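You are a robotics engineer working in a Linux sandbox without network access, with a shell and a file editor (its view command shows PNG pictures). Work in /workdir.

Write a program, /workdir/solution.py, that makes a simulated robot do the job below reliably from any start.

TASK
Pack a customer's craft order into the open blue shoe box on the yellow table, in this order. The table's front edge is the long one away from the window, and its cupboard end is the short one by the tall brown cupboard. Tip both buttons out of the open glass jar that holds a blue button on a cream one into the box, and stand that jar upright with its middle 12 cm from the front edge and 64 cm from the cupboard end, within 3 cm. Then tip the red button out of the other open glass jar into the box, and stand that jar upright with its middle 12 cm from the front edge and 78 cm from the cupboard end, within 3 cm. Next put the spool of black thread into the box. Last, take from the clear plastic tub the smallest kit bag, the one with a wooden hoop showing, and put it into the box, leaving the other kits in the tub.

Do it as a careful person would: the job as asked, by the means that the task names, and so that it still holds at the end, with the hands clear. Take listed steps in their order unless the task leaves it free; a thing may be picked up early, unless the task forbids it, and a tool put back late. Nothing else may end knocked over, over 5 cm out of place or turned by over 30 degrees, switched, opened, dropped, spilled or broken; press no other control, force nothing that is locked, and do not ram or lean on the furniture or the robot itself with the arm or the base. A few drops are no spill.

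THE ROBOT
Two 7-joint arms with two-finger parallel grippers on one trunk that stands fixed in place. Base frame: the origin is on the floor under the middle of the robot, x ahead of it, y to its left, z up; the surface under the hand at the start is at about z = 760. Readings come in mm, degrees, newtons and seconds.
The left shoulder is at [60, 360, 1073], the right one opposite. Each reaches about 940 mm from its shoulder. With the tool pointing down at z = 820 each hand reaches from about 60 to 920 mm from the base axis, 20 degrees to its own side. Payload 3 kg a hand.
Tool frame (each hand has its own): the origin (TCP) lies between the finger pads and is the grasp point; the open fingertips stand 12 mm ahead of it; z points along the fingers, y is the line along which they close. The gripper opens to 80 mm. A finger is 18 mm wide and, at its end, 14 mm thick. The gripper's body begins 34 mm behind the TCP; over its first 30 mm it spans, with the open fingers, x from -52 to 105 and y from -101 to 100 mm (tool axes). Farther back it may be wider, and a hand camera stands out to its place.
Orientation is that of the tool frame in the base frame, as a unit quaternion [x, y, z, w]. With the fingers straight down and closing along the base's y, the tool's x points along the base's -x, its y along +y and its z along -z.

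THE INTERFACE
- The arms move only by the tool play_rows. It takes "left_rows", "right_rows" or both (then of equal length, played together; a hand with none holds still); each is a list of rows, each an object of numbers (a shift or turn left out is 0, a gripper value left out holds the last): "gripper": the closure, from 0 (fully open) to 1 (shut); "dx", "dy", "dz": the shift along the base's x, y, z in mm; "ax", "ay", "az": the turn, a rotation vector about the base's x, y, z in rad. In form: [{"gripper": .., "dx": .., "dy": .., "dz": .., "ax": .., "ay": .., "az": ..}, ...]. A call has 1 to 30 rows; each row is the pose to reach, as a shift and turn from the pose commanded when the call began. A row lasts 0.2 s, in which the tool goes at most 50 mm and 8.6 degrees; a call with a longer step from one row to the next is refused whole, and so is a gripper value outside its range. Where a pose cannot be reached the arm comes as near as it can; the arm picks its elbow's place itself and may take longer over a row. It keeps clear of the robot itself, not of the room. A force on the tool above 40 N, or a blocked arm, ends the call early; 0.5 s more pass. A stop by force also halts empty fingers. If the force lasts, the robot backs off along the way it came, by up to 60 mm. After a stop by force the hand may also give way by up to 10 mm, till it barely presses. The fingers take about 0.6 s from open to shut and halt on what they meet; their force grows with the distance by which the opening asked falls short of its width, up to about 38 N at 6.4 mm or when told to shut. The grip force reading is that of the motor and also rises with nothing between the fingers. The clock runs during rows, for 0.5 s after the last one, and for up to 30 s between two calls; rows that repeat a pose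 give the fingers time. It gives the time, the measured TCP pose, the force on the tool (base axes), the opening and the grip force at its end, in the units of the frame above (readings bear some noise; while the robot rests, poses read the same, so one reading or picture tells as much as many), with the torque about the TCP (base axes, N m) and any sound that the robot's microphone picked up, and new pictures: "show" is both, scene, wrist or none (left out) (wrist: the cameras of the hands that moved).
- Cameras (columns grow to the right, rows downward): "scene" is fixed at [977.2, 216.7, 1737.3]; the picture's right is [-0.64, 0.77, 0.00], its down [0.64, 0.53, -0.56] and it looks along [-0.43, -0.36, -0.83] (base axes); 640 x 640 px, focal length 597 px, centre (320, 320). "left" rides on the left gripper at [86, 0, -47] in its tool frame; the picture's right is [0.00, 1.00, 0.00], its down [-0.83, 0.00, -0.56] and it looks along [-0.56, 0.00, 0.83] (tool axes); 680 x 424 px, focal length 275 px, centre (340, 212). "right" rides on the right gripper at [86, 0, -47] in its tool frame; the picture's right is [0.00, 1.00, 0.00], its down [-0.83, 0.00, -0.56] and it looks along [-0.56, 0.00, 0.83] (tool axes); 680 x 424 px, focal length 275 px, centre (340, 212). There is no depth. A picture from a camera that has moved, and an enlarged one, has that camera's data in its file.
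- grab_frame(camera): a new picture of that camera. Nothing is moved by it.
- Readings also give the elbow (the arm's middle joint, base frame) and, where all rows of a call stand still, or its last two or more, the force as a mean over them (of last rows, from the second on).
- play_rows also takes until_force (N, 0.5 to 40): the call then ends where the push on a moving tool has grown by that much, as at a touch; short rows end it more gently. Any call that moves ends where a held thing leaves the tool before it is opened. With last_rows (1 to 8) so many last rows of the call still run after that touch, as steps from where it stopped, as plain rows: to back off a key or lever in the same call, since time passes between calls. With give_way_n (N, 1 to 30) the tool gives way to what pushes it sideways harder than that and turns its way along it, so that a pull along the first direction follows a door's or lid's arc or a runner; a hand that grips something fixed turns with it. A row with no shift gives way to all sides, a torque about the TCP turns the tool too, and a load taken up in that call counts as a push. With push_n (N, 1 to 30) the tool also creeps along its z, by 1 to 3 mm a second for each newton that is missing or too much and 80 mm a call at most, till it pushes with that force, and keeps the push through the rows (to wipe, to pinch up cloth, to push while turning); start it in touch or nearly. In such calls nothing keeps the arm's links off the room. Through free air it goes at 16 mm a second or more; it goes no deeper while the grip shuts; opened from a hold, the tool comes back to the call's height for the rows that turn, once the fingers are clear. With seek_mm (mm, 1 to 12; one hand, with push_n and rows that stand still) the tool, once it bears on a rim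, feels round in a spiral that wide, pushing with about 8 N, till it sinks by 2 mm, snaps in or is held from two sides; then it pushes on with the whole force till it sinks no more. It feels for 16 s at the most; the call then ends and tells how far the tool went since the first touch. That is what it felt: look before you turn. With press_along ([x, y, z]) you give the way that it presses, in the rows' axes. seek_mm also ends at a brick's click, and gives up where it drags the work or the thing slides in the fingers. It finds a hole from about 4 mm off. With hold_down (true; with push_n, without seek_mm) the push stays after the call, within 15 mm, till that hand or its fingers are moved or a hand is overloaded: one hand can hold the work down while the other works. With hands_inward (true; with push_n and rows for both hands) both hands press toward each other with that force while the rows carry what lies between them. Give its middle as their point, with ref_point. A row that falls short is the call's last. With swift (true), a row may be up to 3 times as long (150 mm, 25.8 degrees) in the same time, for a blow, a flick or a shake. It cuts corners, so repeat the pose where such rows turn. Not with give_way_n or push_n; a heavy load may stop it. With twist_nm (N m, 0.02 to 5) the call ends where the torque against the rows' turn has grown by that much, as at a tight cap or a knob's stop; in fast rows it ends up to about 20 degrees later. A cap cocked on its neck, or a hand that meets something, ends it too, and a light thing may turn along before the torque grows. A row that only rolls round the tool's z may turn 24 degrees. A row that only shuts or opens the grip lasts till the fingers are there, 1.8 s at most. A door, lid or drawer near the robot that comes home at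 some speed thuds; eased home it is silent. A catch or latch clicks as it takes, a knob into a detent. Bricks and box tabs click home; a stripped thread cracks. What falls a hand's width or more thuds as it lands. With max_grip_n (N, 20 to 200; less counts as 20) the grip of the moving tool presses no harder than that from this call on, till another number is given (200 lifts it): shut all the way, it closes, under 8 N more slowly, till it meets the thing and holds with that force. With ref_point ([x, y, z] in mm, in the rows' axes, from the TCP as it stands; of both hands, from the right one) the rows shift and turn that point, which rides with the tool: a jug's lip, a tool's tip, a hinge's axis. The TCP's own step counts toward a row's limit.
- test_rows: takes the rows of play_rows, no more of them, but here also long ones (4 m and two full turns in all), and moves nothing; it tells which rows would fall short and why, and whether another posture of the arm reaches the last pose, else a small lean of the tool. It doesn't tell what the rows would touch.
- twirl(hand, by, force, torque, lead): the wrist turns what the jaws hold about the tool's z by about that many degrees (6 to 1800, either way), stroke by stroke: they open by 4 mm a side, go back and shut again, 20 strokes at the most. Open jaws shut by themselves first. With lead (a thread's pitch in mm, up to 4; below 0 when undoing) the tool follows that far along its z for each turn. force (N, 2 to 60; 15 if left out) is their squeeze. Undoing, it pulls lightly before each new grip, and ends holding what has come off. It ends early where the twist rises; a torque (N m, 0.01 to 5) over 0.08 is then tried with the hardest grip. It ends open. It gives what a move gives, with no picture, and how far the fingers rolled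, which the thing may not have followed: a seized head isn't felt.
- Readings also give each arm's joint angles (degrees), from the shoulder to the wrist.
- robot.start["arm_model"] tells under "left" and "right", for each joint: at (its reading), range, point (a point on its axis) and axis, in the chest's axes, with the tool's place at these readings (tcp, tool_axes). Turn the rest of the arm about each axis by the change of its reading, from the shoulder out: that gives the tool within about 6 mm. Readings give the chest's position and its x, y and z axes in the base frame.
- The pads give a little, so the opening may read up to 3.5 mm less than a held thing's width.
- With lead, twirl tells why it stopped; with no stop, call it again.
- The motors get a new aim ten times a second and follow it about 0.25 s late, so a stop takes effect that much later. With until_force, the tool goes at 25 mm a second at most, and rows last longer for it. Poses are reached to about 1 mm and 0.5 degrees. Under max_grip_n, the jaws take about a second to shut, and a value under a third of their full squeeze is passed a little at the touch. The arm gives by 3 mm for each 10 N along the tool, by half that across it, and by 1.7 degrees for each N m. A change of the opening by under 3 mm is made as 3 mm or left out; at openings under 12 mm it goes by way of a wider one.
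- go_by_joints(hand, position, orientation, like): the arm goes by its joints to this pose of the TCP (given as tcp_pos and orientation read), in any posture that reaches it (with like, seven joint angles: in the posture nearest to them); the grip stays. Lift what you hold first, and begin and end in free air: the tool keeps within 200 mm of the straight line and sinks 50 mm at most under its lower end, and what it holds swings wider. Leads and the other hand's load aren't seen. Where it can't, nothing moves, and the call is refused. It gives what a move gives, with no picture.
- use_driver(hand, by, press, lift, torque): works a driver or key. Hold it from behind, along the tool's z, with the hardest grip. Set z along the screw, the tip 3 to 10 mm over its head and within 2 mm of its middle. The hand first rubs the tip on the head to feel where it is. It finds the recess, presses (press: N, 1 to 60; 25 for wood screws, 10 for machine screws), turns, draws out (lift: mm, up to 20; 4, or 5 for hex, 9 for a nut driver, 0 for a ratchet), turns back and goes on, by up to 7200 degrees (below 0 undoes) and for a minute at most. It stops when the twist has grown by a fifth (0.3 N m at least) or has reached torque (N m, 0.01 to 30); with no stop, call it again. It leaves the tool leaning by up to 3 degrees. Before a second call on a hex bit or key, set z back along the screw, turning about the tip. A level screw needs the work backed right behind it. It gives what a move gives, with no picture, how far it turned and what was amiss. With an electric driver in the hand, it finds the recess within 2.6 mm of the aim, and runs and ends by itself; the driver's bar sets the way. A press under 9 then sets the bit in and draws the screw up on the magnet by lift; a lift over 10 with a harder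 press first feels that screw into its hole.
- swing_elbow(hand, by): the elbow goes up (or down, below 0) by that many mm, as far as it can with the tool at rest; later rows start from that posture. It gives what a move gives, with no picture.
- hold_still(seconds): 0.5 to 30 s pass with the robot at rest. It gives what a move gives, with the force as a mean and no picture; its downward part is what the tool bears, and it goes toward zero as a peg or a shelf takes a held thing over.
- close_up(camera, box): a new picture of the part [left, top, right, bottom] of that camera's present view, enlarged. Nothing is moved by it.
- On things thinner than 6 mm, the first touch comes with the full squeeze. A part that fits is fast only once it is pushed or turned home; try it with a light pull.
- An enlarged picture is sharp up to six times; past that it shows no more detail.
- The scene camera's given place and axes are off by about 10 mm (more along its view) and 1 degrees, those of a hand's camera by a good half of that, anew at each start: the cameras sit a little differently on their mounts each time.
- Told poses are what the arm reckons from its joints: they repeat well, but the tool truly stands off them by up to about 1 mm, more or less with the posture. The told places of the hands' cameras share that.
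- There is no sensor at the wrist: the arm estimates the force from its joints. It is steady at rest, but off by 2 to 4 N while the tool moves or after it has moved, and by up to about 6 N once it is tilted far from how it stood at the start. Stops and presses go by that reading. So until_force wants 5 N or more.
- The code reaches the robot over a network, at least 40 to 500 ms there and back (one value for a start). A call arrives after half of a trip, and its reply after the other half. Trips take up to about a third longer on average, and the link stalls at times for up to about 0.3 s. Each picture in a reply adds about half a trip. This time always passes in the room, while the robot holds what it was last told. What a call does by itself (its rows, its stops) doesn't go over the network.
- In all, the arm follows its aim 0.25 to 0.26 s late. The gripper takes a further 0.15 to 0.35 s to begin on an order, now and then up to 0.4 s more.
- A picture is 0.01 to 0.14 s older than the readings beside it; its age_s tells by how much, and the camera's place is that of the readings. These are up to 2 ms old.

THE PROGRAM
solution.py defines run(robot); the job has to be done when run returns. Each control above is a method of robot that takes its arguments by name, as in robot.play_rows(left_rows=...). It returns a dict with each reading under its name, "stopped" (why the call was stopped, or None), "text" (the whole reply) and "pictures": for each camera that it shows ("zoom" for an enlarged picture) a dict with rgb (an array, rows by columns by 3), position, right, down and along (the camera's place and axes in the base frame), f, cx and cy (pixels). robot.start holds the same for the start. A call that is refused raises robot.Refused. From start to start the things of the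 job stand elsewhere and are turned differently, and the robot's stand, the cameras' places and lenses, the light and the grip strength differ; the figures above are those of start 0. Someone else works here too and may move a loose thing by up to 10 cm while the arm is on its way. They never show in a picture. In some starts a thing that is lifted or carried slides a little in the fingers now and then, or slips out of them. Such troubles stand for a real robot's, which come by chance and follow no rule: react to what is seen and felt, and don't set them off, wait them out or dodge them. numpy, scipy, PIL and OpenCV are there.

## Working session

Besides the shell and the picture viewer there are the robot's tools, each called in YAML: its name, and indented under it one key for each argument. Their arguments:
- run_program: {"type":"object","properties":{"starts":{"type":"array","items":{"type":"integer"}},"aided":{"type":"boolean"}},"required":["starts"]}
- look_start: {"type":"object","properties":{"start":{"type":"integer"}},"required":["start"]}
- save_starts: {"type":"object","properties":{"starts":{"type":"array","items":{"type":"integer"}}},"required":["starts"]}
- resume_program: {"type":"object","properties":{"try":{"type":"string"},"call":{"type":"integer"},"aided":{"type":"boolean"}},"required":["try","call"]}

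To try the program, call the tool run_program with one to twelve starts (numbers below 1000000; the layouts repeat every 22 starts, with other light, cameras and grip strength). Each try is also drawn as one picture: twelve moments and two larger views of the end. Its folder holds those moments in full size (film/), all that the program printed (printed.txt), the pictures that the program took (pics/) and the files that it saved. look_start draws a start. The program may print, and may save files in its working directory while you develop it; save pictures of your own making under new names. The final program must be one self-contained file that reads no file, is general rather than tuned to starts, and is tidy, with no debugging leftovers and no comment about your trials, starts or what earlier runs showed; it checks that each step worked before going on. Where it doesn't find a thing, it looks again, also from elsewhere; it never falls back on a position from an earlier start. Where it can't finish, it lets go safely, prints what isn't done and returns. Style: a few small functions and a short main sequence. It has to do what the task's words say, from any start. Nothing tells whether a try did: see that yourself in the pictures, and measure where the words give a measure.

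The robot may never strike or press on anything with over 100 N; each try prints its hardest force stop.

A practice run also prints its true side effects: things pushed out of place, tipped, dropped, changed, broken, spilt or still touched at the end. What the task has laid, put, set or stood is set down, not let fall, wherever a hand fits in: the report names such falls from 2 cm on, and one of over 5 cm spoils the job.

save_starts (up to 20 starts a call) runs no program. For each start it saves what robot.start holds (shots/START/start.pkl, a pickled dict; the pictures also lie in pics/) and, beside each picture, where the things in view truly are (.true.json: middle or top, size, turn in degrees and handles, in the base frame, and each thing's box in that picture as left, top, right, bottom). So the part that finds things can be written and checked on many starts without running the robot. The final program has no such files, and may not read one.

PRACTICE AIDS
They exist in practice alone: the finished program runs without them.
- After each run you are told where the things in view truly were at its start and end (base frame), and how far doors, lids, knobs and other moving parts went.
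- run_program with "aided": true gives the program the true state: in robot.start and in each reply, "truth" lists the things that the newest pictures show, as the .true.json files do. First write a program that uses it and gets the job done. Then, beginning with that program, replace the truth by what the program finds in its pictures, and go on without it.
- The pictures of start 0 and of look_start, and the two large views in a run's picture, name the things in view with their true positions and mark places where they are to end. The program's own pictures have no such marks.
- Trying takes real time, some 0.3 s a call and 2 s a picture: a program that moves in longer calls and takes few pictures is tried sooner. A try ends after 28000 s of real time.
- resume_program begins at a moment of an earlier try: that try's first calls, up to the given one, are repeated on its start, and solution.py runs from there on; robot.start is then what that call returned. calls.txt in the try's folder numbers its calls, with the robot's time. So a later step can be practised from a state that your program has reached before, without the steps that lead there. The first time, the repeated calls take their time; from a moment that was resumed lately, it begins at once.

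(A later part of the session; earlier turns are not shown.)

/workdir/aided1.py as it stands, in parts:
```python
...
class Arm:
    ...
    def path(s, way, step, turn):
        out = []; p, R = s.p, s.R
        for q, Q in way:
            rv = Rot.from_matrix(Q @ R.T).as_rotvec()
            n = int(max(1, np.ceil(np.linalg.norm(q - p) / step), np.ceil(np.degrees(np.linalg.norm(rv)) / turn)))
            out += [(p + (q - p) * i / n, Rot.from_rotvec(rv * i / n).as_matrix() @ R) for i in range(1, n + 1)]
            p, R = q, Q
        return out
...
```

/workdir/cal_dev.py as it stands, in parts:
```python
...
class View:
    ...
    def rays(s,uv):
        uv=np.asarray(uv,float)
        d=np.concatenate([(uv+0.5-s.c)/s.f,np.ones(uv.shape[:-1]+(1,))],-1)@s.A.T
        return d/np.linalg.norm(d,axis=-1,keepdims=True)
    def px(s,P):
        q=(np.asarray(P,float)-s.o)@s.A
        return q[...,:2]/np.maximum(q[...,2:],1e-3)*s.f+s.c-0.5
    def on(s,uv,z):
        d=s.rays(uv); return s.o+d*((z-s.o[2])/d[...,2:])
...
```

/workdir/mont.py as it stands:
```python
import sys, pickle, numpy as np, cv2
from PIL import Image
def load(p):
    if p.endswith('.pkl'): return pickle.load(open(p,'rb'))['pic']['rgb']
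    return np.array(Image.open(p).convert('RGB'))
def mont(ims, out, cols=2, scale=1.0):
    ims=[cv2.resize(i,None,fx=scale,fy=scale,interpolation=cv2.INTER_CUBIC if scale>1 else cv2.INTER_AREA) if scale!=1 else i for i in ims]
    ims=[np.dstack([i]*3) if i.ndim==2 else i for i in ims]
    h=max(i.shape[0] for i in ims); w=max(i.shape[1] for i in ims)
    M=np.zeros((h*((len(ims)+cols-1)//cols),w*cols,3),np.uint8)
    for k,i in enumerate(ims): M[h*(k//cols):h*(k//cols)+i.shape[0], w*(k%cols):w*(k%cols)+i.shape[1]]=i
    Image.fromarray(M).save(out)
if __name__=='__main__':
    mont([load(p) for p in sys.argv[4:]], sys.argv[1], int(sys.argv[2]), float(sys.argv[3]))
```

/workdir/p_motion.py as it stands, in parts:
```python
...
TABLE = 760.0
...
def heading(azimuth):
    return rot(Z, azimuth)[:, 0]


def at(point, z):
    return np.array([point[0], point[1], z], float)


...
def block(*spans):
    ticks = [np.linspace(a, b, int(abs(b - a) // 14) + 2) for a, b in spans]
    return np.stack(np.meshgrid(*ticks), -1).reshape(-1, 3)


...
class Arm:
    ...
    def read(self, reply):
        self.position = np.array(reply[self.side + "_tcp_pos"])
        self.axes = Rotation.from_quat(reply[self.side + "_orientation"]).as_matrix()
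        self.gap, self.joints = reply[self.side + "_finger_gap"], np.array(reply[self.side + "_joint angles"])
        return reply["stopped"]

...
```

View /workdir/v/a.png

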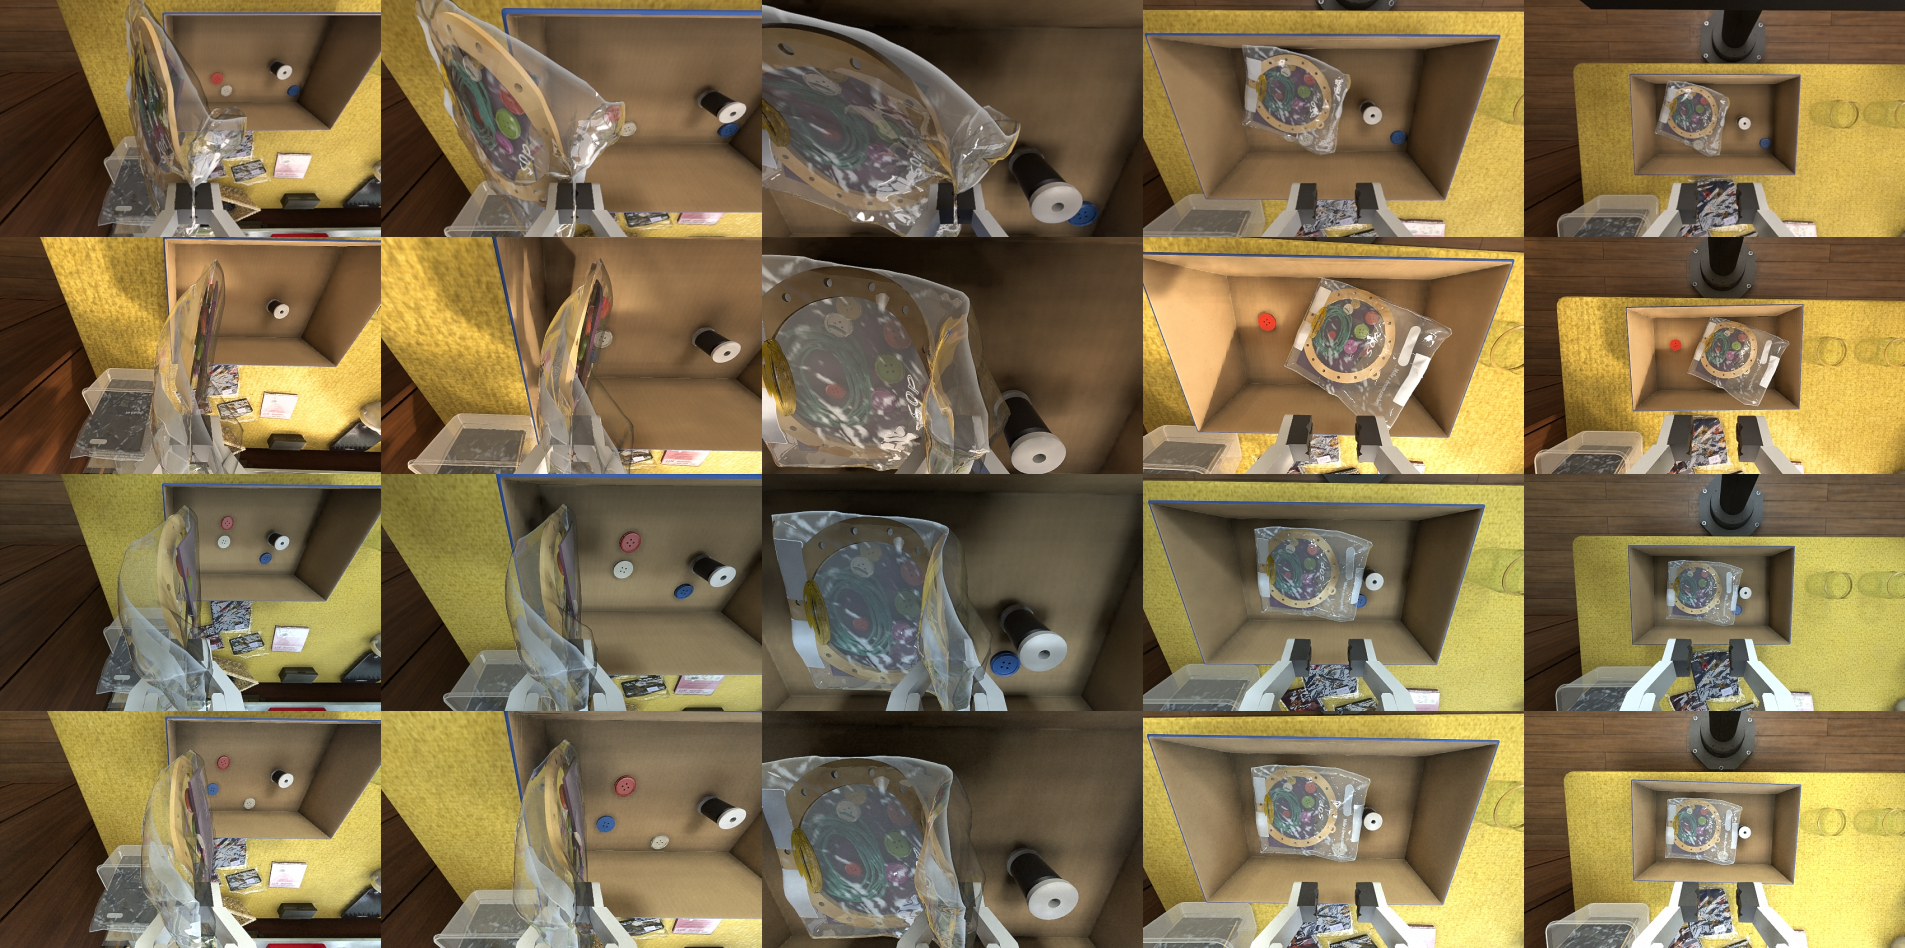

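```bash
cd /workdir; cat > data.py <<'E'
import glob, pickle, os, re, numpy as np
RUNS=['008_start2']+[f'009_start{s}' for s in (1,3,4,5,6,7,8,9)]
def shots(run, pattern=''):
    out=[]
    for f in sorted(glob.glob(f'/workdir/runs/{run}/[0-9][0-9][0-9]_*.pkl')):
        name=os.path.basename(f)[:-4]
        if re.search(pattern,name):
            d=pickle.load(open(f,'rb')); d['name']=name; d['run']=run; out.append(d)
    return out
def first(run): return pickle.load(open(f'/workdir/runs/{run}/00_start.pkl','rb'))
def things(d,name): return [t for t in d['truth'] or [] if t['name']==name]
E
cat > t2.py <<'E'
from data import *
from cal_dev import View
import cv2, itertools, time
from scipy.optimize import least_squares
def matches(pics):
    sift=cv2.SIFT_create(2000,contrastThreshold=0.02)
    K=[sift.detectAndCompute(cv2.cvtColor(p['rgb'],cv2.COLOR_RGB2GRAY),None) for p in pics]
    M=[]
    for i,j in itertools.combinations(range(len(pics)),2):
        m=[a for a,b in cv2.BFMatcher().knnMatch(K[i][1],K[j][1],k=2) if a.distance<0.75*b.distance]
        a=np.array([K[i][0][x.queryIdx].pt for x in m]).reshape(-1,2)-0.25; b=np.array([K[j][0][x.trainIdx].pt for x in m]).reshape(-1,2)-0.25
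        M.append((i,j,a,b))
    return M
def calib(pics,plane):
    M=matches(pics); S=np.array([1,1,1,.001,.001,.001])
    def res(x,split=False):
        V=[View(p,x*S) for p in pics]; out=[]
        for i,j,a,b in M:
            da,db=V[i].rays(a),V[j].rays(b); t=V[j].o-V[i].o; t/=np.linalg.norm(t)
            out.append(np.sum(np.cross(da,db)*t,1)/np.hypot(np.linalg.norm(np.cross(da,t),axis=1),np.linalg.norm(np.cross(db,t),axis=1))*V[0].f)
            if plane:
                c=pics[i]['rgb'][a[:,1].astype(int),a[:,0].astype(int)].astype(float); y=(c[:,2]<0.6*c[:,1])&(c[:,1]>0.72*c[:,0])
                out.append((V[j].px(V[i].on(a[y],760))-b[y]).ravel()*0.7)
        return out if split else np.concatenate(out+[x/20])
    x=np.zeros(6)
    for sc in (3,1,.4): x=least_squares(res,x,loss='cauchy',f_scale=sc).x
    return x*S,[int((np.abs(r)<.7).sum()) for r in res(x,True)]
if __name__=='__main__':
  out={}
  for run in RUNS:
    st=first(run)
    for cam,pat in (('left','surveyL|014_jar0_top'),('right','surveyR|006_kit_front')):
        P=[st['pictures'][cam]]+[d['pic'] for d in shots(run,pat)]
        line=f'{run} {cam[0]} '
        for plane in (0,1):
            t=time.time(); x,n=calib(P,plane); line+=f'{x[:3].round(1)} {np.degrees(x[3:]).round(2)} n={sum(n)} | '
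        out[run,cam]=x
        print(line,n[1::2],round(time.time()-t,1))
  pickle.dump(out,open('mounts.pkl','wb'))
E
python3 t2.py
```

```text
008_start2 l [-6.4  2.  -2.3] [ 0.01 -0.11 -0.33] n=665 | [-6.3  1.5 -1. ] [ 0.05 -0.14 -0.32] n=1822 |  [100, 65, 43, 311, 131, 508] 0.9
008_start2 r [-3.9 -2.   5. ] [-0.31 -0.75  0.  ] n=969 | [-3.8 -2.4  5.5] [-0.31 -0.73 -0.03] n=2537 |  [143, 187, 2, 141, 355, 62, 354, 48, 263, 14] 1.0
009_start1 l [-0.8  1.9  4. ] [-0.07 -0.27 -0.19] n=250 | [-0.9  3.   1.5] [-0.09 -0.22 -0.36] n=658 |  [91, 57, 261] 0.6
009_start1 r [-1.7 -7.6 -2.9] [-0.1   0.22 -0.13] n=796 | [-1.7 -7.3 -2.8] [-0.08  0.21 -0.13] n=2119 |  [92, 86, 25, 65, 223, 167, 352, 63, 187, 64] 1.1
009_start3 l [ 1.8 -0.   9.5] [ 0.   -0.25 -0.14] n=461 | [1.3 1.6 5.8] [-0.02 -0.12 -0.41] n=1304 |  [266, 212, 365] 0.5
009_start3 r [ 2.3 -0.9 -1.8] [ 0.54 -0.11 -0.98] n=1364 | [ 2.4 -0.9 -1.6] [ 0.55 -0.11 -1.02] n=3787 |  [248, 251, 36, 316, 304, 224, 460, 113, 382, 89] 1.1
009_start4 l [ 4.4 -7.  -0.1] [ 0.05  0.07 -0.12] n=216 | [ 3.3 -2.8 -8.1] [ 0.13  0.29 -0.43] n=559 |  [96, 93, 154] 0.6
009_start4 r [-1.3 -0.1  7.6] [-0.11 -0.17 -0.7 ] n=1951 | [-0.8 -0.5  7.8] [-0.11 -0.2  -0.75] n=5627 |  [228, 365, 46, 106, 999, 191, 784, 181, 686, 89] 1.1
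009_start5 l [-3.3  4.5 -0.7] [-0.21 -0.25  0.75] n=544 | [-4.1  5.6 -3.9] [-0.27 -0.09  0.6 ] n=1573 |  [322, 291, 416] 0.5
009_start5 r [4.3 1.5 1.9] [ 0.81 -0.13  0.55] n=290 | [3.9 1.8 1.7] [ 0.82 -0.1   0.55] n=549 |  [24, 56, 4, 24, 29, 17, 74, 4, 13, 14] 1.0
009_start6 l [-4.3  4.3 -2.7] [ 0.67  0.11 -0.34] n=883 | [-4.5  4.5 -4.7] [ 0.56  0.13 -0.38] n=2552 |  [582, 511, 574] 0.5
009_start6 r [ 2.3  0.2 -0.9] [ 0.21 -0.14 -0.19] n=1743 | [ 2.5  0.5 -1. ] [ 0.23 -0.17 -0.18] n=4988 |  [298, 475, 106, 327, 472, 220, 542, 141, 564, 102] 1.1
009_start7 l [5.5 3.4 3.2] [ 0.31  0.21 -0.2 ] n=282 | [5.7 1.4 8. ] [ 0.31  0.14 -0.01] n=765 |  [92, 92, 300] 0.5
009_start7 r [ 3.8 -5.1 -2. ] [-0.04 -0.01  0.16] n=2007 | [ 3.7 -4.7 -2.1] [-0.01 -0.01  0.18] n=5723 |  [270, 183, 39, 137, 762, 354, 881, 254, 617, 218] 1.0
009_start8 l [-10.5   0.4  -2. ] [ 0.95  0.64 -0.68] n=76 | [-8.  -4.8 -0.9] [0.29 0.11 0.06] n=172 |  [16, 19, 60] 0.5
009_start8 r [ 1.6  2.4 -9.3] [ 0.36  0.45 -0.26] n=529 | [ 1.7  2.2 -9.3] [ 0.36  0.45 -0.27] n=1301 |  [79, 59, 8, 66, 137, 84, 190, 23, 112, 14] 0.8
009_start9 l [-0.3 -3.9 -4.4] [ 0.   -0.4   0.11] n=347 | [-0.5 -2.2 -7.9] [-0.02 -0.35 -0.01] n=986 |  [235, 99, 305] 0.4
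009_start9 r [-3.1 -1.3 -3.5] [-0.13  0.13 -0.34] n=507 | [-2.9 -1.  -3.6] [-0.12  0.09 -0.35] n=1333 |  [97, 110, 9, 28, 225, 35, 167, 28, 120, 10] 0.7
```

```bash
cd /workdir; cat > t3.py <<'E'
from data import *
from cal_dev import View
from p_motion import *
M=pickle.load(open('mounts.pkl','rb'))
def col(v,P):
    uv=v.px(np.array(P,float).reshape(-1,3)).round().astype(int); ok=(uv[:,0]>=0)&(uv[:,0]<680)&(uv[:,1]>=0)&(uv[:,1]<424)
    return np.median(v.rgb[uv[ok,1],uv[ok,0]],0).astype(int) if ok.any() else np.zeros(3,int)
def f(c): return '%3d,%3d,%3d'%tuple(c)
print(' '*13,'cloth        blue btn     red btn      flange       thread       box out      box in       box floor')
for run in RUNS:
    st=first(run); T={t['name']:t for t in st['truth']}
    d=shots(run,'014_jar0_top')[0]; v=View(d['pic'],M[run,'left'])
    J=sorted([np.array(t['centre']) for t in st['truth'] if t['name']=='tall jam jar'],key=lambda c:c[1]); sp=np.array(T['thread spool']['centre']); b=np.array(T['shoe box']['centre']); yaw=T['shoe box']['yaw']%180
    ring=np.array([heading(a) for a in range(0,360,20)]); e=heading(yaw); w=heading(yaw-90)
    d2=shots(run,'surveyR0')[0]; v2=View(d2['pic'],M[run,'right'])
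    print(run,' | '.join(f(c) for c in [col(v,at(J[0],760)+[-80,40,0]+20*ring),col(v,at(J[0],773)+8*ring),col(v,at(J[1],768)+8*ring),col(v,at(sp,803)+9*ring),col(v,at(sp,778)+1*ring),col(v,at(b,820)+156*e+20*ring*[1,0,0]),col(v2,at(b,840)+152*e+20*ring*[1,0,0]),col(v2,at(b,764)+60*e+20*ring), col(v2,at(J[0],760)+[-80,40,0]+20*ring),col(v2,at(T['yellow table']['top'],0)+[-500,-900,0]+50*ring)]))
E
python3 t3.py; python3 mont.py v/a.png 3 0.9 runs/009_start*/014_jar0_top.pkl runs/008_start2/014_jar0_top.pkl
```

```text
              cloth        blue btn     red btn      flange       thread       box out      box in       box floor
008_start2 198,176, 85 | 116,121,116 | 190,119, 99 | 240,242,237 |  44, 41, 31 |  41, 67,110 |  82, 65, 44 | 117, 98, 72 |  80, 64, 44 |   0,  0,  0Traceback (most recent call last):
  File "/workdir/t3.py", line 12, in <module>
    d=shots(run,'014_jar0_top')[0]; v=View(d['pic'],M[run,'left'])
      ~~~~~~~~~~~~~~~~~~~~~~~~~^^^
IndexError: list index out of range
Traceback (most recent call last):
  File "/workdir/mont.py", line 14, in <module>
    mont([load(p) for p in sys.argv[4:]], sys.argv[1], int(sys.argv[2]), float(sys.argv[3]))
          ~~~~^^^
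  File "/workdir/mont.py", line 4, in load
    if p.endswith('.pkl'): return pickle.load(open(p,'rb'))['pic']['rgb']
                                              ~~~~^^^^^^^^
FileNotFoundError: [Errno 2] No such file or directory: 'runs/009_start*/014_jar0_top.pkl'
```

View /workdir/v/a.png

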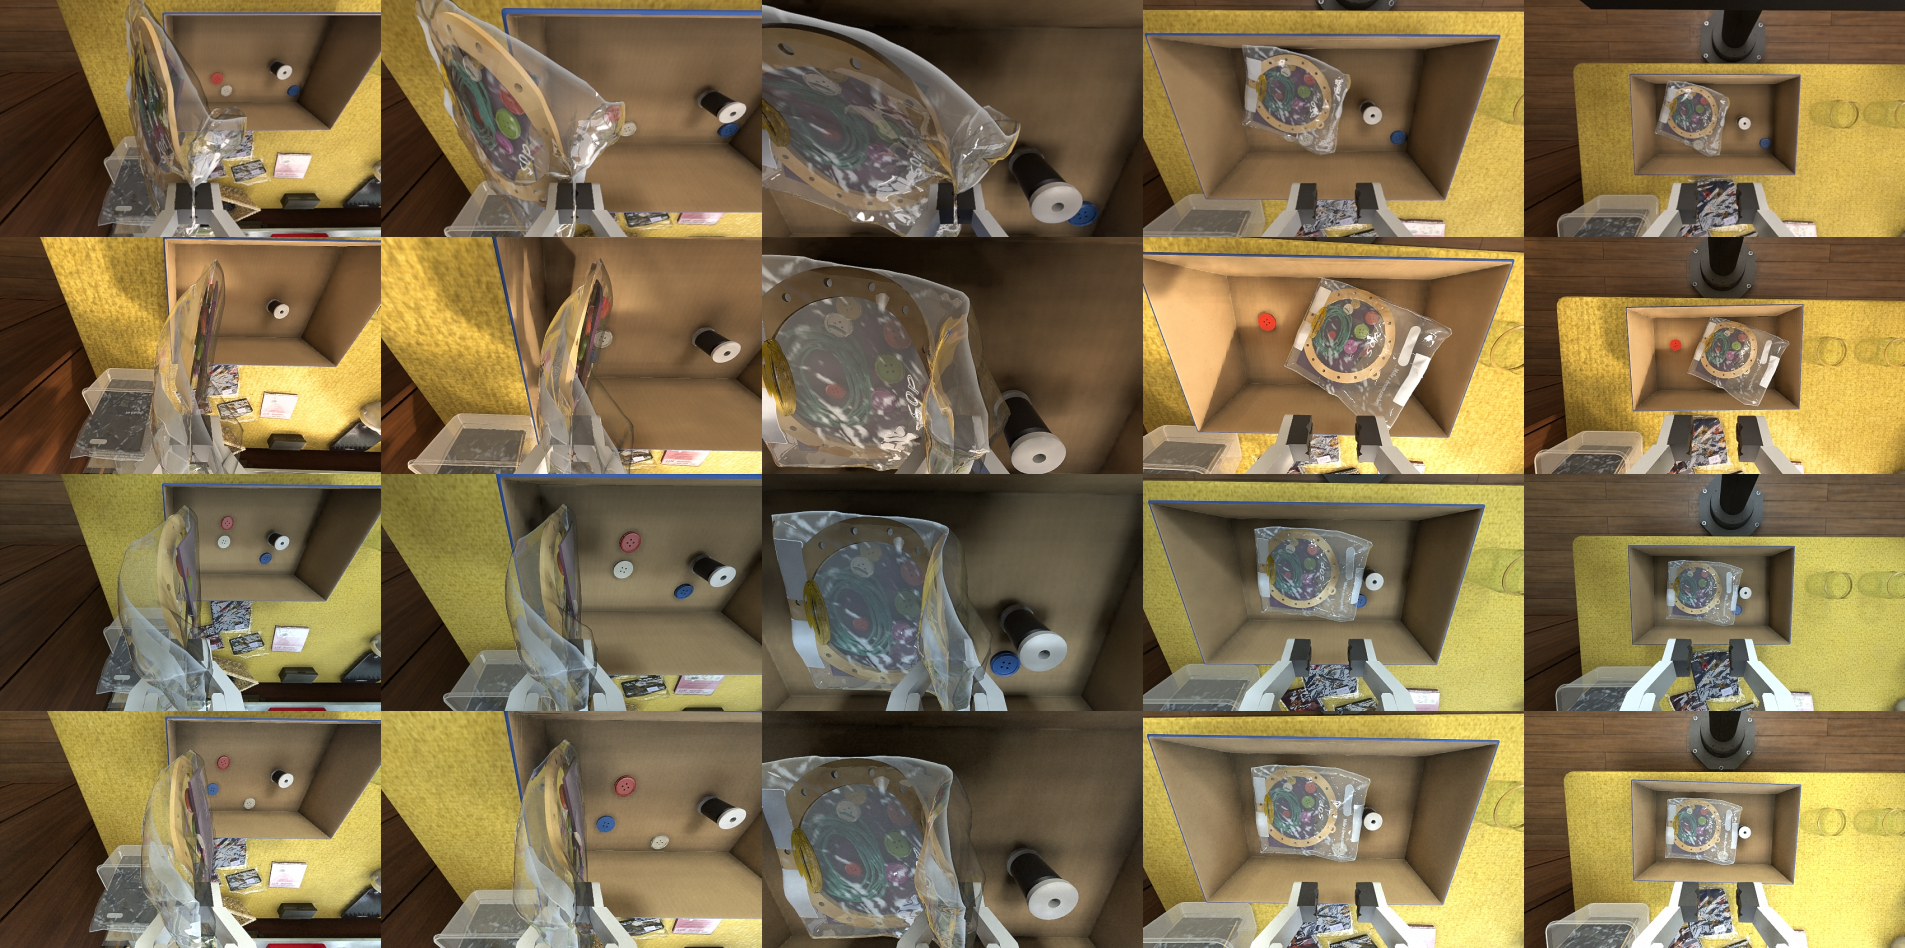

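```bash
cd /workdir; sed -i "s/014_jar0_top/01[45]_jar0_top/" t2.py t3.py; python3 t2.py | grep ' l ' | cut -c1-130; python3 t3.py && python3 mont.py v/a.png 3 0.85 runs/009_start*/015_jar0_top.pkl runs/008_start2/014_jar0_top.pkl
```

```text
008_start2 l [-6.4  2.  -2.3] [ 0.01 -0.11 -0.33] n=665 | [-6.3  1.5 -1. ] [ 0.05 -0.14 -0.32] n=1822 |  [100, 65, 43, 311, 131, 5
009_start1 l [ 0.1 -0.4  8.4] [-0.16 -0.48  0.24] n=731 | [-0.5  2.6  1.9] [-0.15 -0.3  -0.27] n=1998 |  [90, 57, 49, 260, 246, 56
009_start3 l [1.5 0.9 7.4] [-0.01 -0.18 -0.28] n=1071 | [1.4 1.4 6.4] [-0.04 -0.15 -0.37] n=2945 |  [267, 211, 90, 365, 285, 653] 
009_start4 l [ 3.7 -4.2 -2. ] [ 0.31  0.2  -0.3 ] n=676 | [ 3.3 -2.  -7.6] [ 0.26  0.29 -0.5 ] n=1820 |  [96, 93, 128, 155, 131, 5
009_start5 l [-4.1  5.5 -1.4] [-0.12 -0.09  0.61] n=1161 | [-4.2  6.2 -3.1] [-0.16 -0.06  0.55] n=3280 |  [322, 291, 144, 417, 287
009_start6 l [-4.2  4.1 -2.9] [ 0.63  0.09 -0.31] n=1726 | [-4.2  4.7 -4.6] [ 0.58  0.1  -0.36] n=4904 |  [582, 511, 320, 574, 420
009_start7 l [5.4 1.7 4.8] [0.2  0.18 0.02] n=906 | [5.5 0.9 7. ] [0.21 0.16 0.11] n=2489 |  [91, 92, 63, 300, 217, 820] 0.7
009_start8 l [-7.6 -5.  -1.9] [0.12 0.02 0.25] n=251 | [-7.4 -5.8 -0.4] [ 0.13 -0.01  0.3 ] n=571 |  [16, 18, 5, 60, 58, 163] 0.6
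009_start9 l [-0.7 -3.4 -5.5] [ 0.   -0.34  0.08] n=821 | [-0.8 -2.2 -8.5] [-0.04 -0.3   0.02] n=2362 |  [235, 99, 71, 305, 132, 6
              cloth        blue btn     red btn      flange       thread       box out      box in       box floor
008_start2 198,176, 85 | 116,121,116 | 190,119, 99 | 240,242,237 |  44, 41, 31 |  41, 67,110 |  82, 65, 44 | 117, 98, 72 |  80, 64, 44 |   0,  0,  0
009_start1 247,211,100 | 139,145,152 | 236,133,113 | 254,253,253 |  53, 46, 33 |  49, 80,135 |  79, 58, 35 | 115, 88, 59 | 150,142, 99 |   0,  0,  0
009_start3 224,183, 80 | 137,130,121 | 229,127,100 | 255,248,233 |  50, 38, 22 |  48, 77,123 |  85, 61, 37 | 121, 93, 64 |  55, 47, 40 |   0,  0,  0
009_start4 206,171, 74 | 114,116,123 | 198,113, 90 | 241,232,210 |  52, 41, 23 |  41, 64, 96 |  54, 48, 40 | 137,105, 71 |  56, 50, 42 |   0,  0,  0
009_start5 192,168, 78 | 111,115,115 | 184,102, 83 | 215,212,206 |  40, 35, 23 |  41, 70,117 |  70, 56, 35 |  98, 84, 59 |  48, 48, 49 |   0,  0,  0
009_start6 190,155, 71 | 114,113,113 | 185,102, 85 | 223,215,207 |  41, 33, 21 |  49, 81,137 |  88, 63, 39 | 129,101, 69 |  41, 37, 34 |   0,  0,  0
009_start7 187,161, 73 | 104,108,111 | 176,101, 84 | 227,220,206 |  39, 33, 21 |  36, 60, 95 |  87, 73, 50 | 111, 99, 73 |  95, 81, 55 |   0,  0,  0
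009_start8 163,147, 70 |  86, 93,101 | 158, 92, 80 | 203,207,207 |  35, 34, 23 |  34, 57, 94 |  53, 56, 56 | 124,111, 84 |  60, 66, 67 |   0,  0,  0
009_start9 207,185, 91 | 112,125,135 | 189,120,108 | 243,246,249 |  44, 42, 30 |  40, 69,117 |  95, 76, 54 | 124,105, 77 |  62, 63, 59 |   0,  0,  0
```

View /workdir/v/a.png

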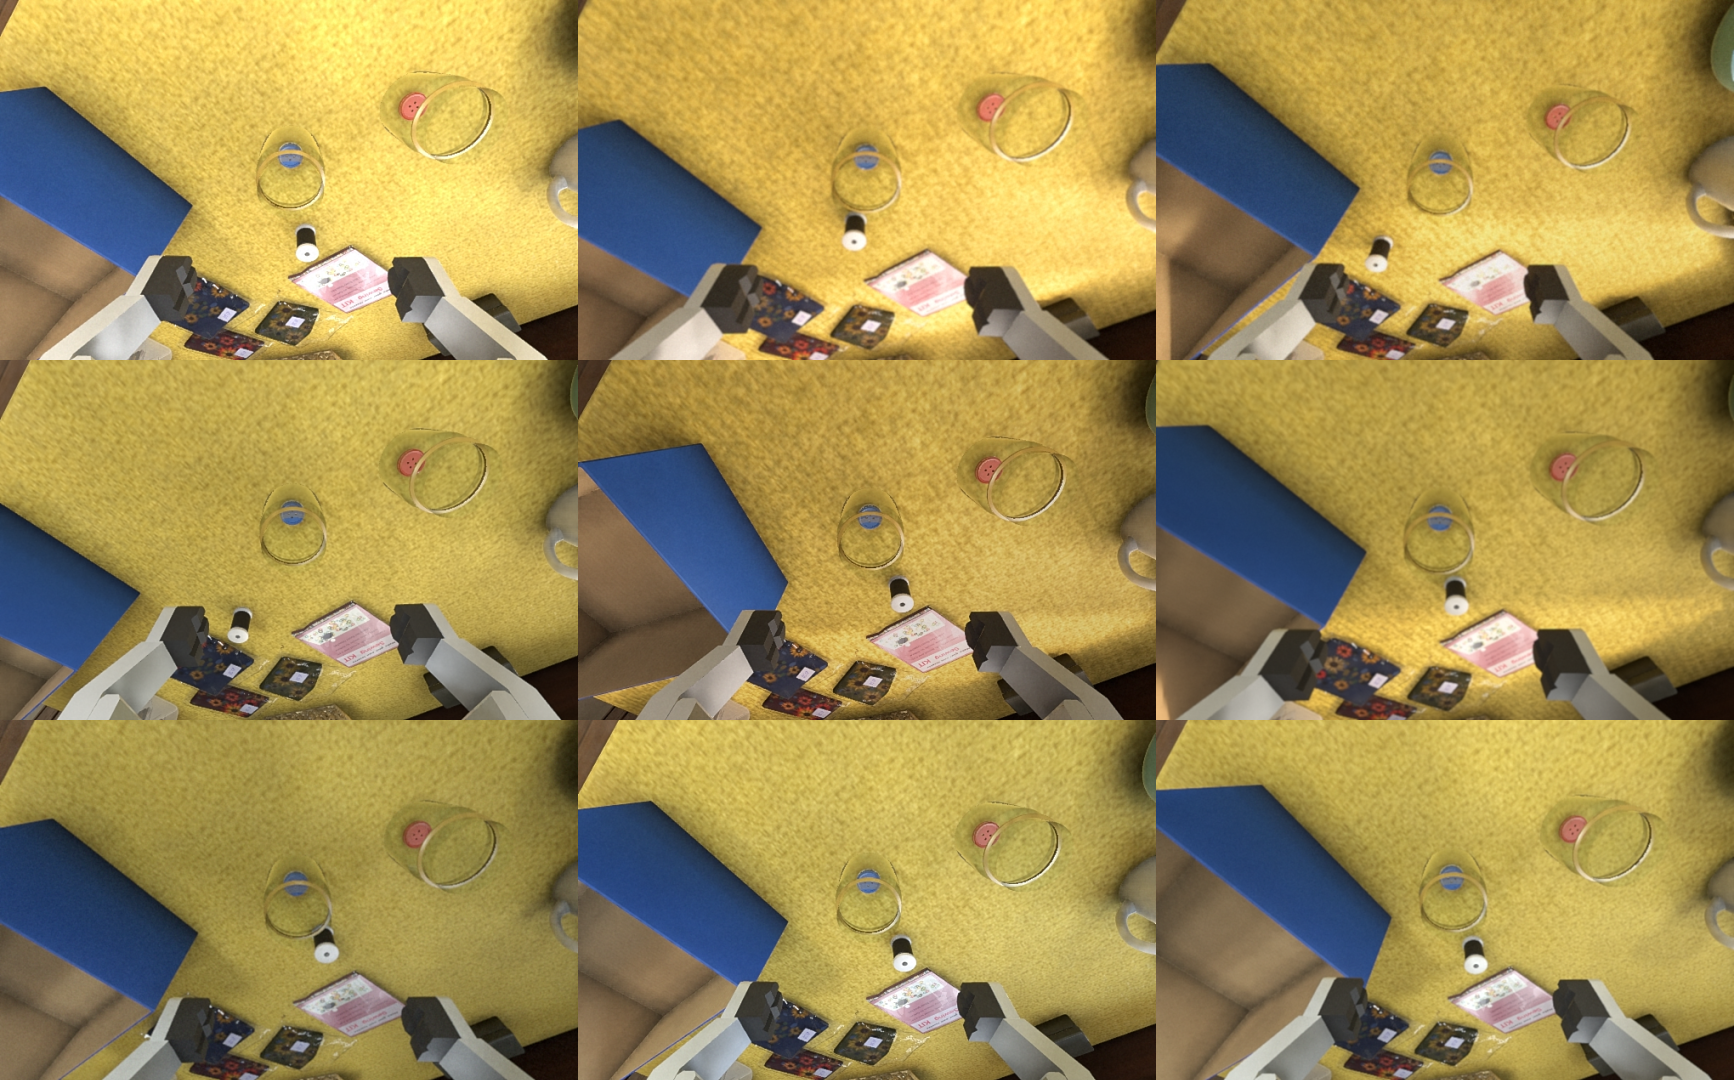

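```bash
cd /workdir; cat > p_see.py <<'E'


# ---------------------------------------------------------------- seeing

# Middle and spread of log(red / green), log(blue / green) and log(green), with the cloth as the colour reference.
COLOURS = {
    "cloth": ((0.15, -0.77, 0.0), (0.13, 0.26, 0.9)), "card": ((0.24, -0.38, -0.6), (0.14, 0.17, 0.9)),
    "blue": ((-0.42, 0.42, -0.6), (0.3, 0.3, 0.8)), "red": ((0.6, -0.18, -0.4), (0.22, 0.2, 0.6)),
    "white": ((0.04, -0.08, 0.2), (0.12, 0.2, 0.4)), "black": ((0.1, -0.3, -1.6), (0.3, 0.5, 0.55)),
    "wood": ((0.22, -0.42, -0.1), (0.12, 0.2, 0.5))}


class View:
    """A picture with its camera's corrected place."""

    def __init__(self, picture, mount, balance=0.0):
        axes = np.column_stack([picture["right"], picture["down"], picture["along"]])
        self.eye = picture["position"] + axes @ mount[:3]
        self.axes = axes @ Rotation.from_rotvec(mount[3:] / 300).as_matrix()
        self.focal, self.middle = picture["f"], np.array([picture["cx"], picture["cy"]]) - 0.5
        self.rgb, self.balance, self.cues = picture["rgb"], balance, {}

    def rays(self, pixels):
        return np.column_stack([(pixels - self.middle) / self.focal, np.ones(len(pixels))]) @ self.axes.T

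    def on_table(self, pixels):
        rays = self.rays(pixels)
        return self.eye + rays * (TABLE - self.eye[2]) / rays[:, 2:]

    def pixels(self, points):
        seen = (points - self.eye) @ self.axes
        return seen[..., :2] / np.maximum(seen[..., 2:], 1e-3) * self.focal + self.middle

    def tones(self):
        red, green, blue = cv2.split(np.log(cv2.GaussianBlur(self.rgb.astype(np.float32), (0, 0), 0.7) + 4))
        return np.dstack([red - green, blue - green, green]) - np.float32(self.balance)

    def cue(self, name):
        """From 0 to 1 for each pixel: how well it matches a colour, or how much it stands out as a thin line."""
        if name not in self.cues and name == "line":
            detail = cv2.GaussianBlur(self.tones(), (0, 0), 0.8) - cv2.GaussianBlur(self.tones(), (0, 0), 3)
            self.cues[name] = np.tanh(np.linalg.norm(detail * np.float32([20, 8, 5]), axis=2))
        elif name not in self.cues:
            middle, spread = np.float32(COLOURS[name])
            self.cues[name] = 1 / (1 + np.sum(((self.tones() - middle) / spread) ** 2, 2) ** 3)
        return self.cues[name]

    def sample(self, name, points):
        return cv2.remap(self.cue(name), np.float32(self.pixels(points)), None, cv2.INTER_LINEAR)


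def circles(radii, z=0, count=24):
    turns = np.linspace(0, 2 * np.pi, count, endpoint=False)
    return np.vstack([np.column_stack([r * np.cos(turns), r * np.sin(turns), np.full(count, z)]) for r in radii])


def frames(*margins):
    square = block((-35, 35), (-21, 21), (0, 0))[::2] / [35, 21, 1]
    square = np.vstack([square[np.abs(square[:, 0]) == 1] * [1, 0.9, 0], square[np.abs(square[:, 1]) == 1] * [0.9, 1, 0]])
    return np.vstack([square * [154 + margin, 94 + margin, 0] for margin in margins])


# A model lists points about a thing's middle, with the cue that speaks for (+) or against (-) it there.
BOX = [("card", 0.7, frames(-3, -7, -15, -40)), ("blue", -0.7, frames(-3, -7, -15)),
       ("card", -0.7, frames(3, 7, 15, 40)), ("blue", 0.7, frames(3, 7, 15))]
RING = [("line", 2, circles([28], count=72)), ("line", -2, circles([20, 38], count=36))]
BUTTON = {colour: [(colour, 1, circles([6, 11], count=12)), (colour, -1, circles([17, 22], count=12)),
                   ("cloth", 0.5, circles([26, 40], count=12)), ("cloth", -0.5, circles([8], count=12))]
          for colour in ("blue", "red")}
SPOOL = [("white", 0.5, circles([7, 11], 21, 12)), ("white", -0.5, circles([17, 21], 21, 12)),
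         ("black", 0.5, block((-6, 6), (-6, 6), (-12, 0))), ("black", -0.5, circles([26], -6, 16)),
         ("cloth", 0.3, circles([32], 0, 16)), ("cloth", -0.3, circles([5], 0, 8))]
HOOP = [("wood", 1, circles([55, 63], count=36)), ("wood", -1, circles([40, 47, 72], count=24))]


def agreement(views, model, poses):
    """How well the model fits the pictures at each pose (x, y, z, turn, tilt)."""
    turned = Rotation.from_euler("ZY", poses[:, 3:], degrees=True).as_matrix().mT
    return sum(weight * view.sample(cue, points @ turned + poses[:, None, :3]).mean(1)
               for cue, weight, points in model for view in views) / len(views)


def locate(views, model, guess, spans, count=8000):
    """The pose that fits best within the spans round the guess, and its agreement."""
    dice, spans = np.random.default_rng(0), np.array(spans, float)
    poses = guess + spans * dice.uniform(-1, 1, (count, 5))
    step = 2 * spans / count ** (1 / np.count_nonzero(spans))
    for shrink in 0.65 ** np.arange(10):
        scores = agreement(views, model, poses)
        best = poses[np.argsort(-scores)[:20]]
        poses = np.vstack([best, best.repeat(20, 0) + shrink * step * dice.normal(size=(400, 5))])
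    return best[0], scores.max()
E
cat > dv.py <<'E'
from data import *
exec(open('/workdir/p_motion.py').read()+open('/workdir/p_see.py').read())
import time
from mont import mont
M=pickle.load(open('/workdir/mounts.pkl','rb')); BAL={}
def balance(run,cam):
    if (run,cam) not in BAL:
        t=np.vstack([View(d['pic'],np.zeros(6)).tones()[::4,::4].reshape(-1,3) for d in shots(run,'survey'+cam[0].upper())])
        BAL[run,cam]=np.median(t[(t[:,1]<-0.55)&(t[:,0]<0.3)],0)-COLOURS['cloth'][0]
    return BAL[run,cam]
def view(d): return View(d['pic'],M[d['run'],d['cam']]*[1,1,1,300,300,300],balance(d['run'],d['cam']))
def draw(v,model,pose):
    im=v.rgb.copy(); R=Rotation.from_euler('ZY',pose[3:],degrees=True).as_matrix()
    for cue,w,P in model[:1]:
        for u in v.pixels(P@R.T+pose[:3]):
            if abs(u).max()<2000: cv2.circle(im,tuple(int(x) for x in u.round()),1,(0,255,0),-1)
    return im
E
cat > t4.py <<'E'
from dv import *
ims=[]
for run,pat in (('009_start4','surveyR0'),('009_start8','surveyL1'),('009_start1','jar0_top'),('009_start6','kit_front2')):
    v=view(shots(run,pat)[0]); g=lambda n:(v.cue(n)*255).astype(np.uint8)
    ims+=[v.rgb,np.dstack([g('card'),g('cloth'),g('blue')]),np.dstack([g('red'),g('white'),g('black')]),np.dstack([g('wood'),g('line'),g('line')])]
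mont(ims,'v/a.png',4,0.7)
E
python3 t4.py
```

```text
(no output)
```

View /workdir/v/a.png

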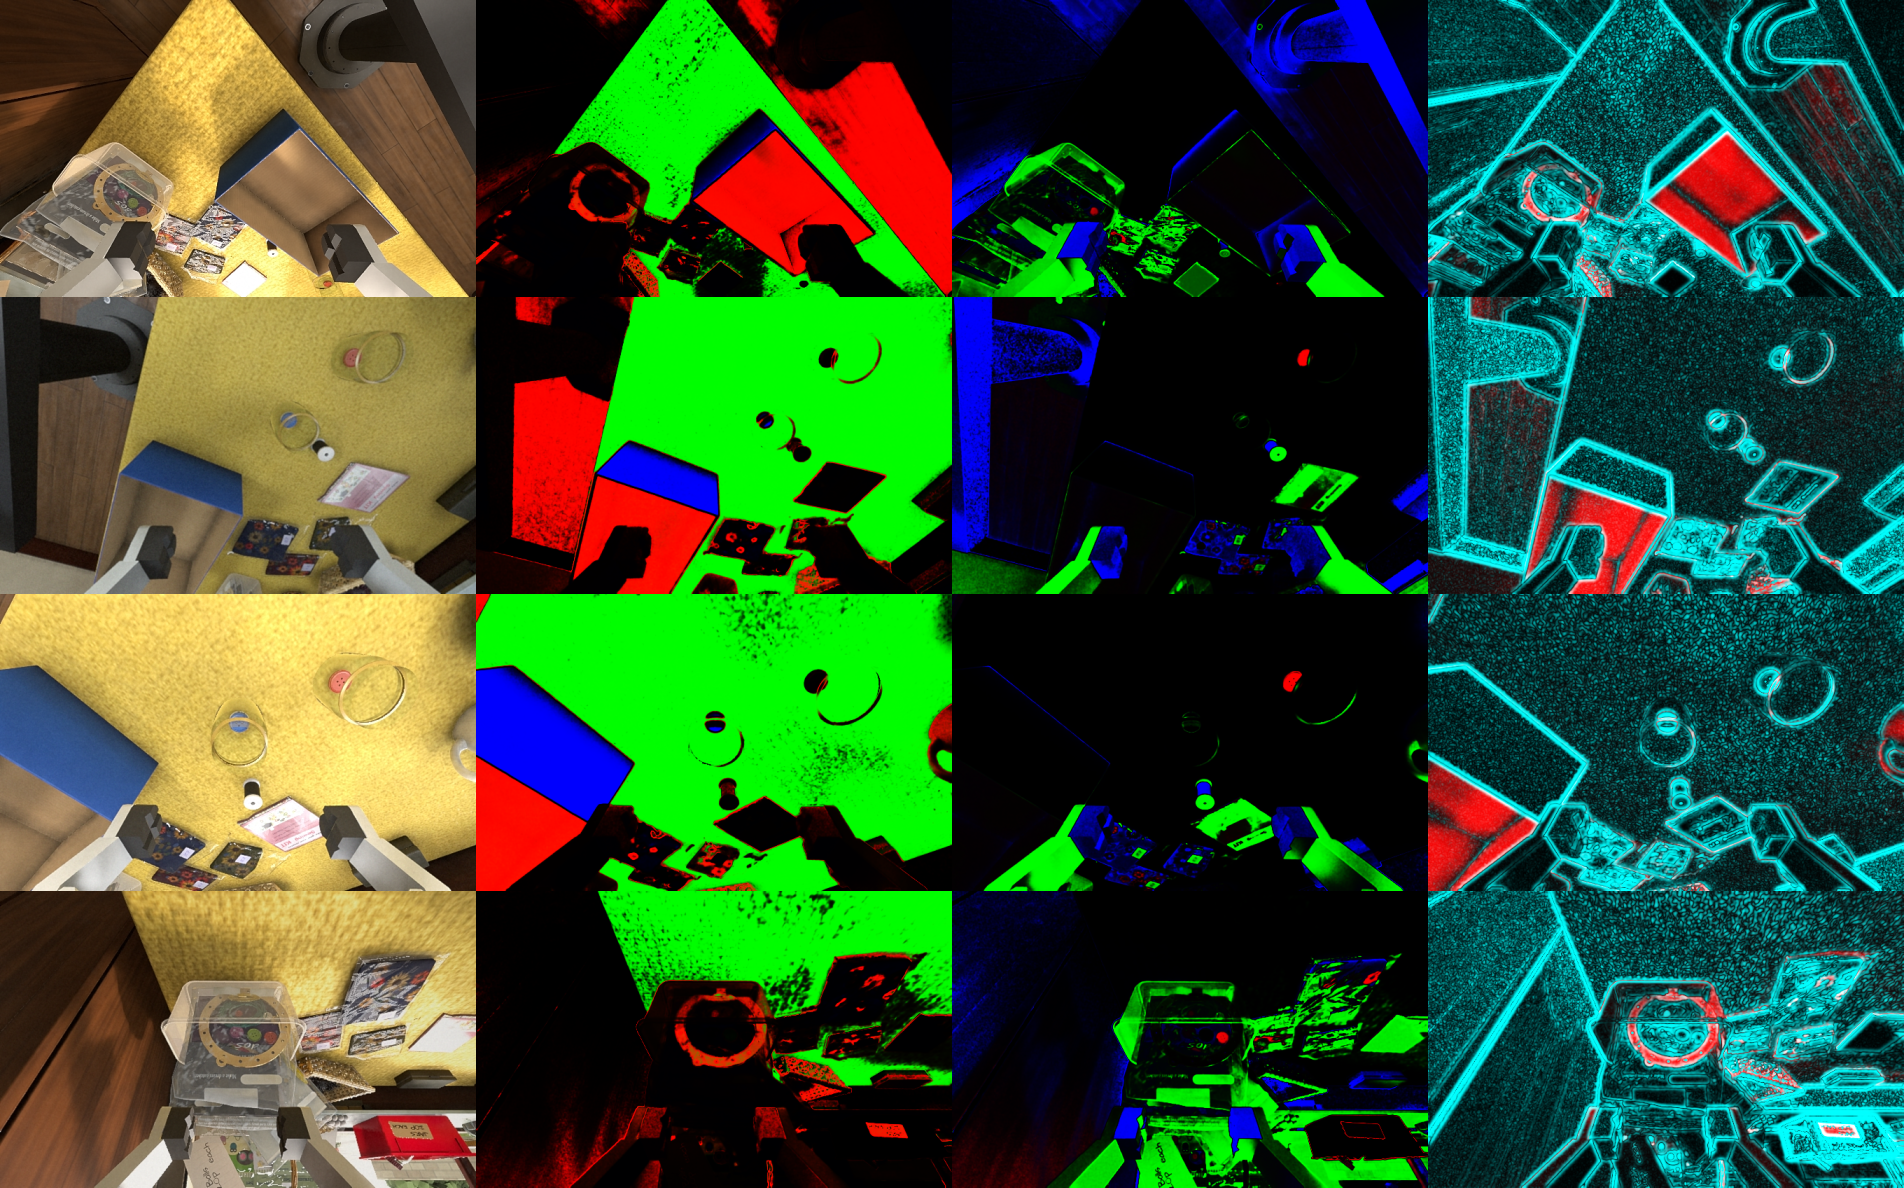

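```bash
cd /workdir; cat > t4.py <<'E'
from dv import *
ims=[]
for run,pat in (('009_start4','jar0_top'),('009_start8','jar0_top'),('009_start1','jar1_top'),('009_start3','jar1_top'),('009_start7','jar1_left'),('009_start9','jar0_pre')):
    v=view(shots(run,pat)[0]); t=v.tones(); r,b,l=t[...,0],t[...,1],t[...,2]
    c=lambda x:x[:290,220:460]
    def hp(x,k): x=cv2.GaussianBlur(x,(0,0),0.7)-cv2.GaussianBlur(x,(0,0),5); return c(np.clip(128+x*k,0,255).astype(np.uint8))
    ims.append([c(v.rgb),hp(r,1500),hp(-b-1.2*r,700),hp(-b-3*r,500),hp(l,400)])
mont([ims[i][j] for j in range(4) for i in range(6)],'v/a.png',6,1.1)
E
python3 t4.py
```

```text
(no output)
```

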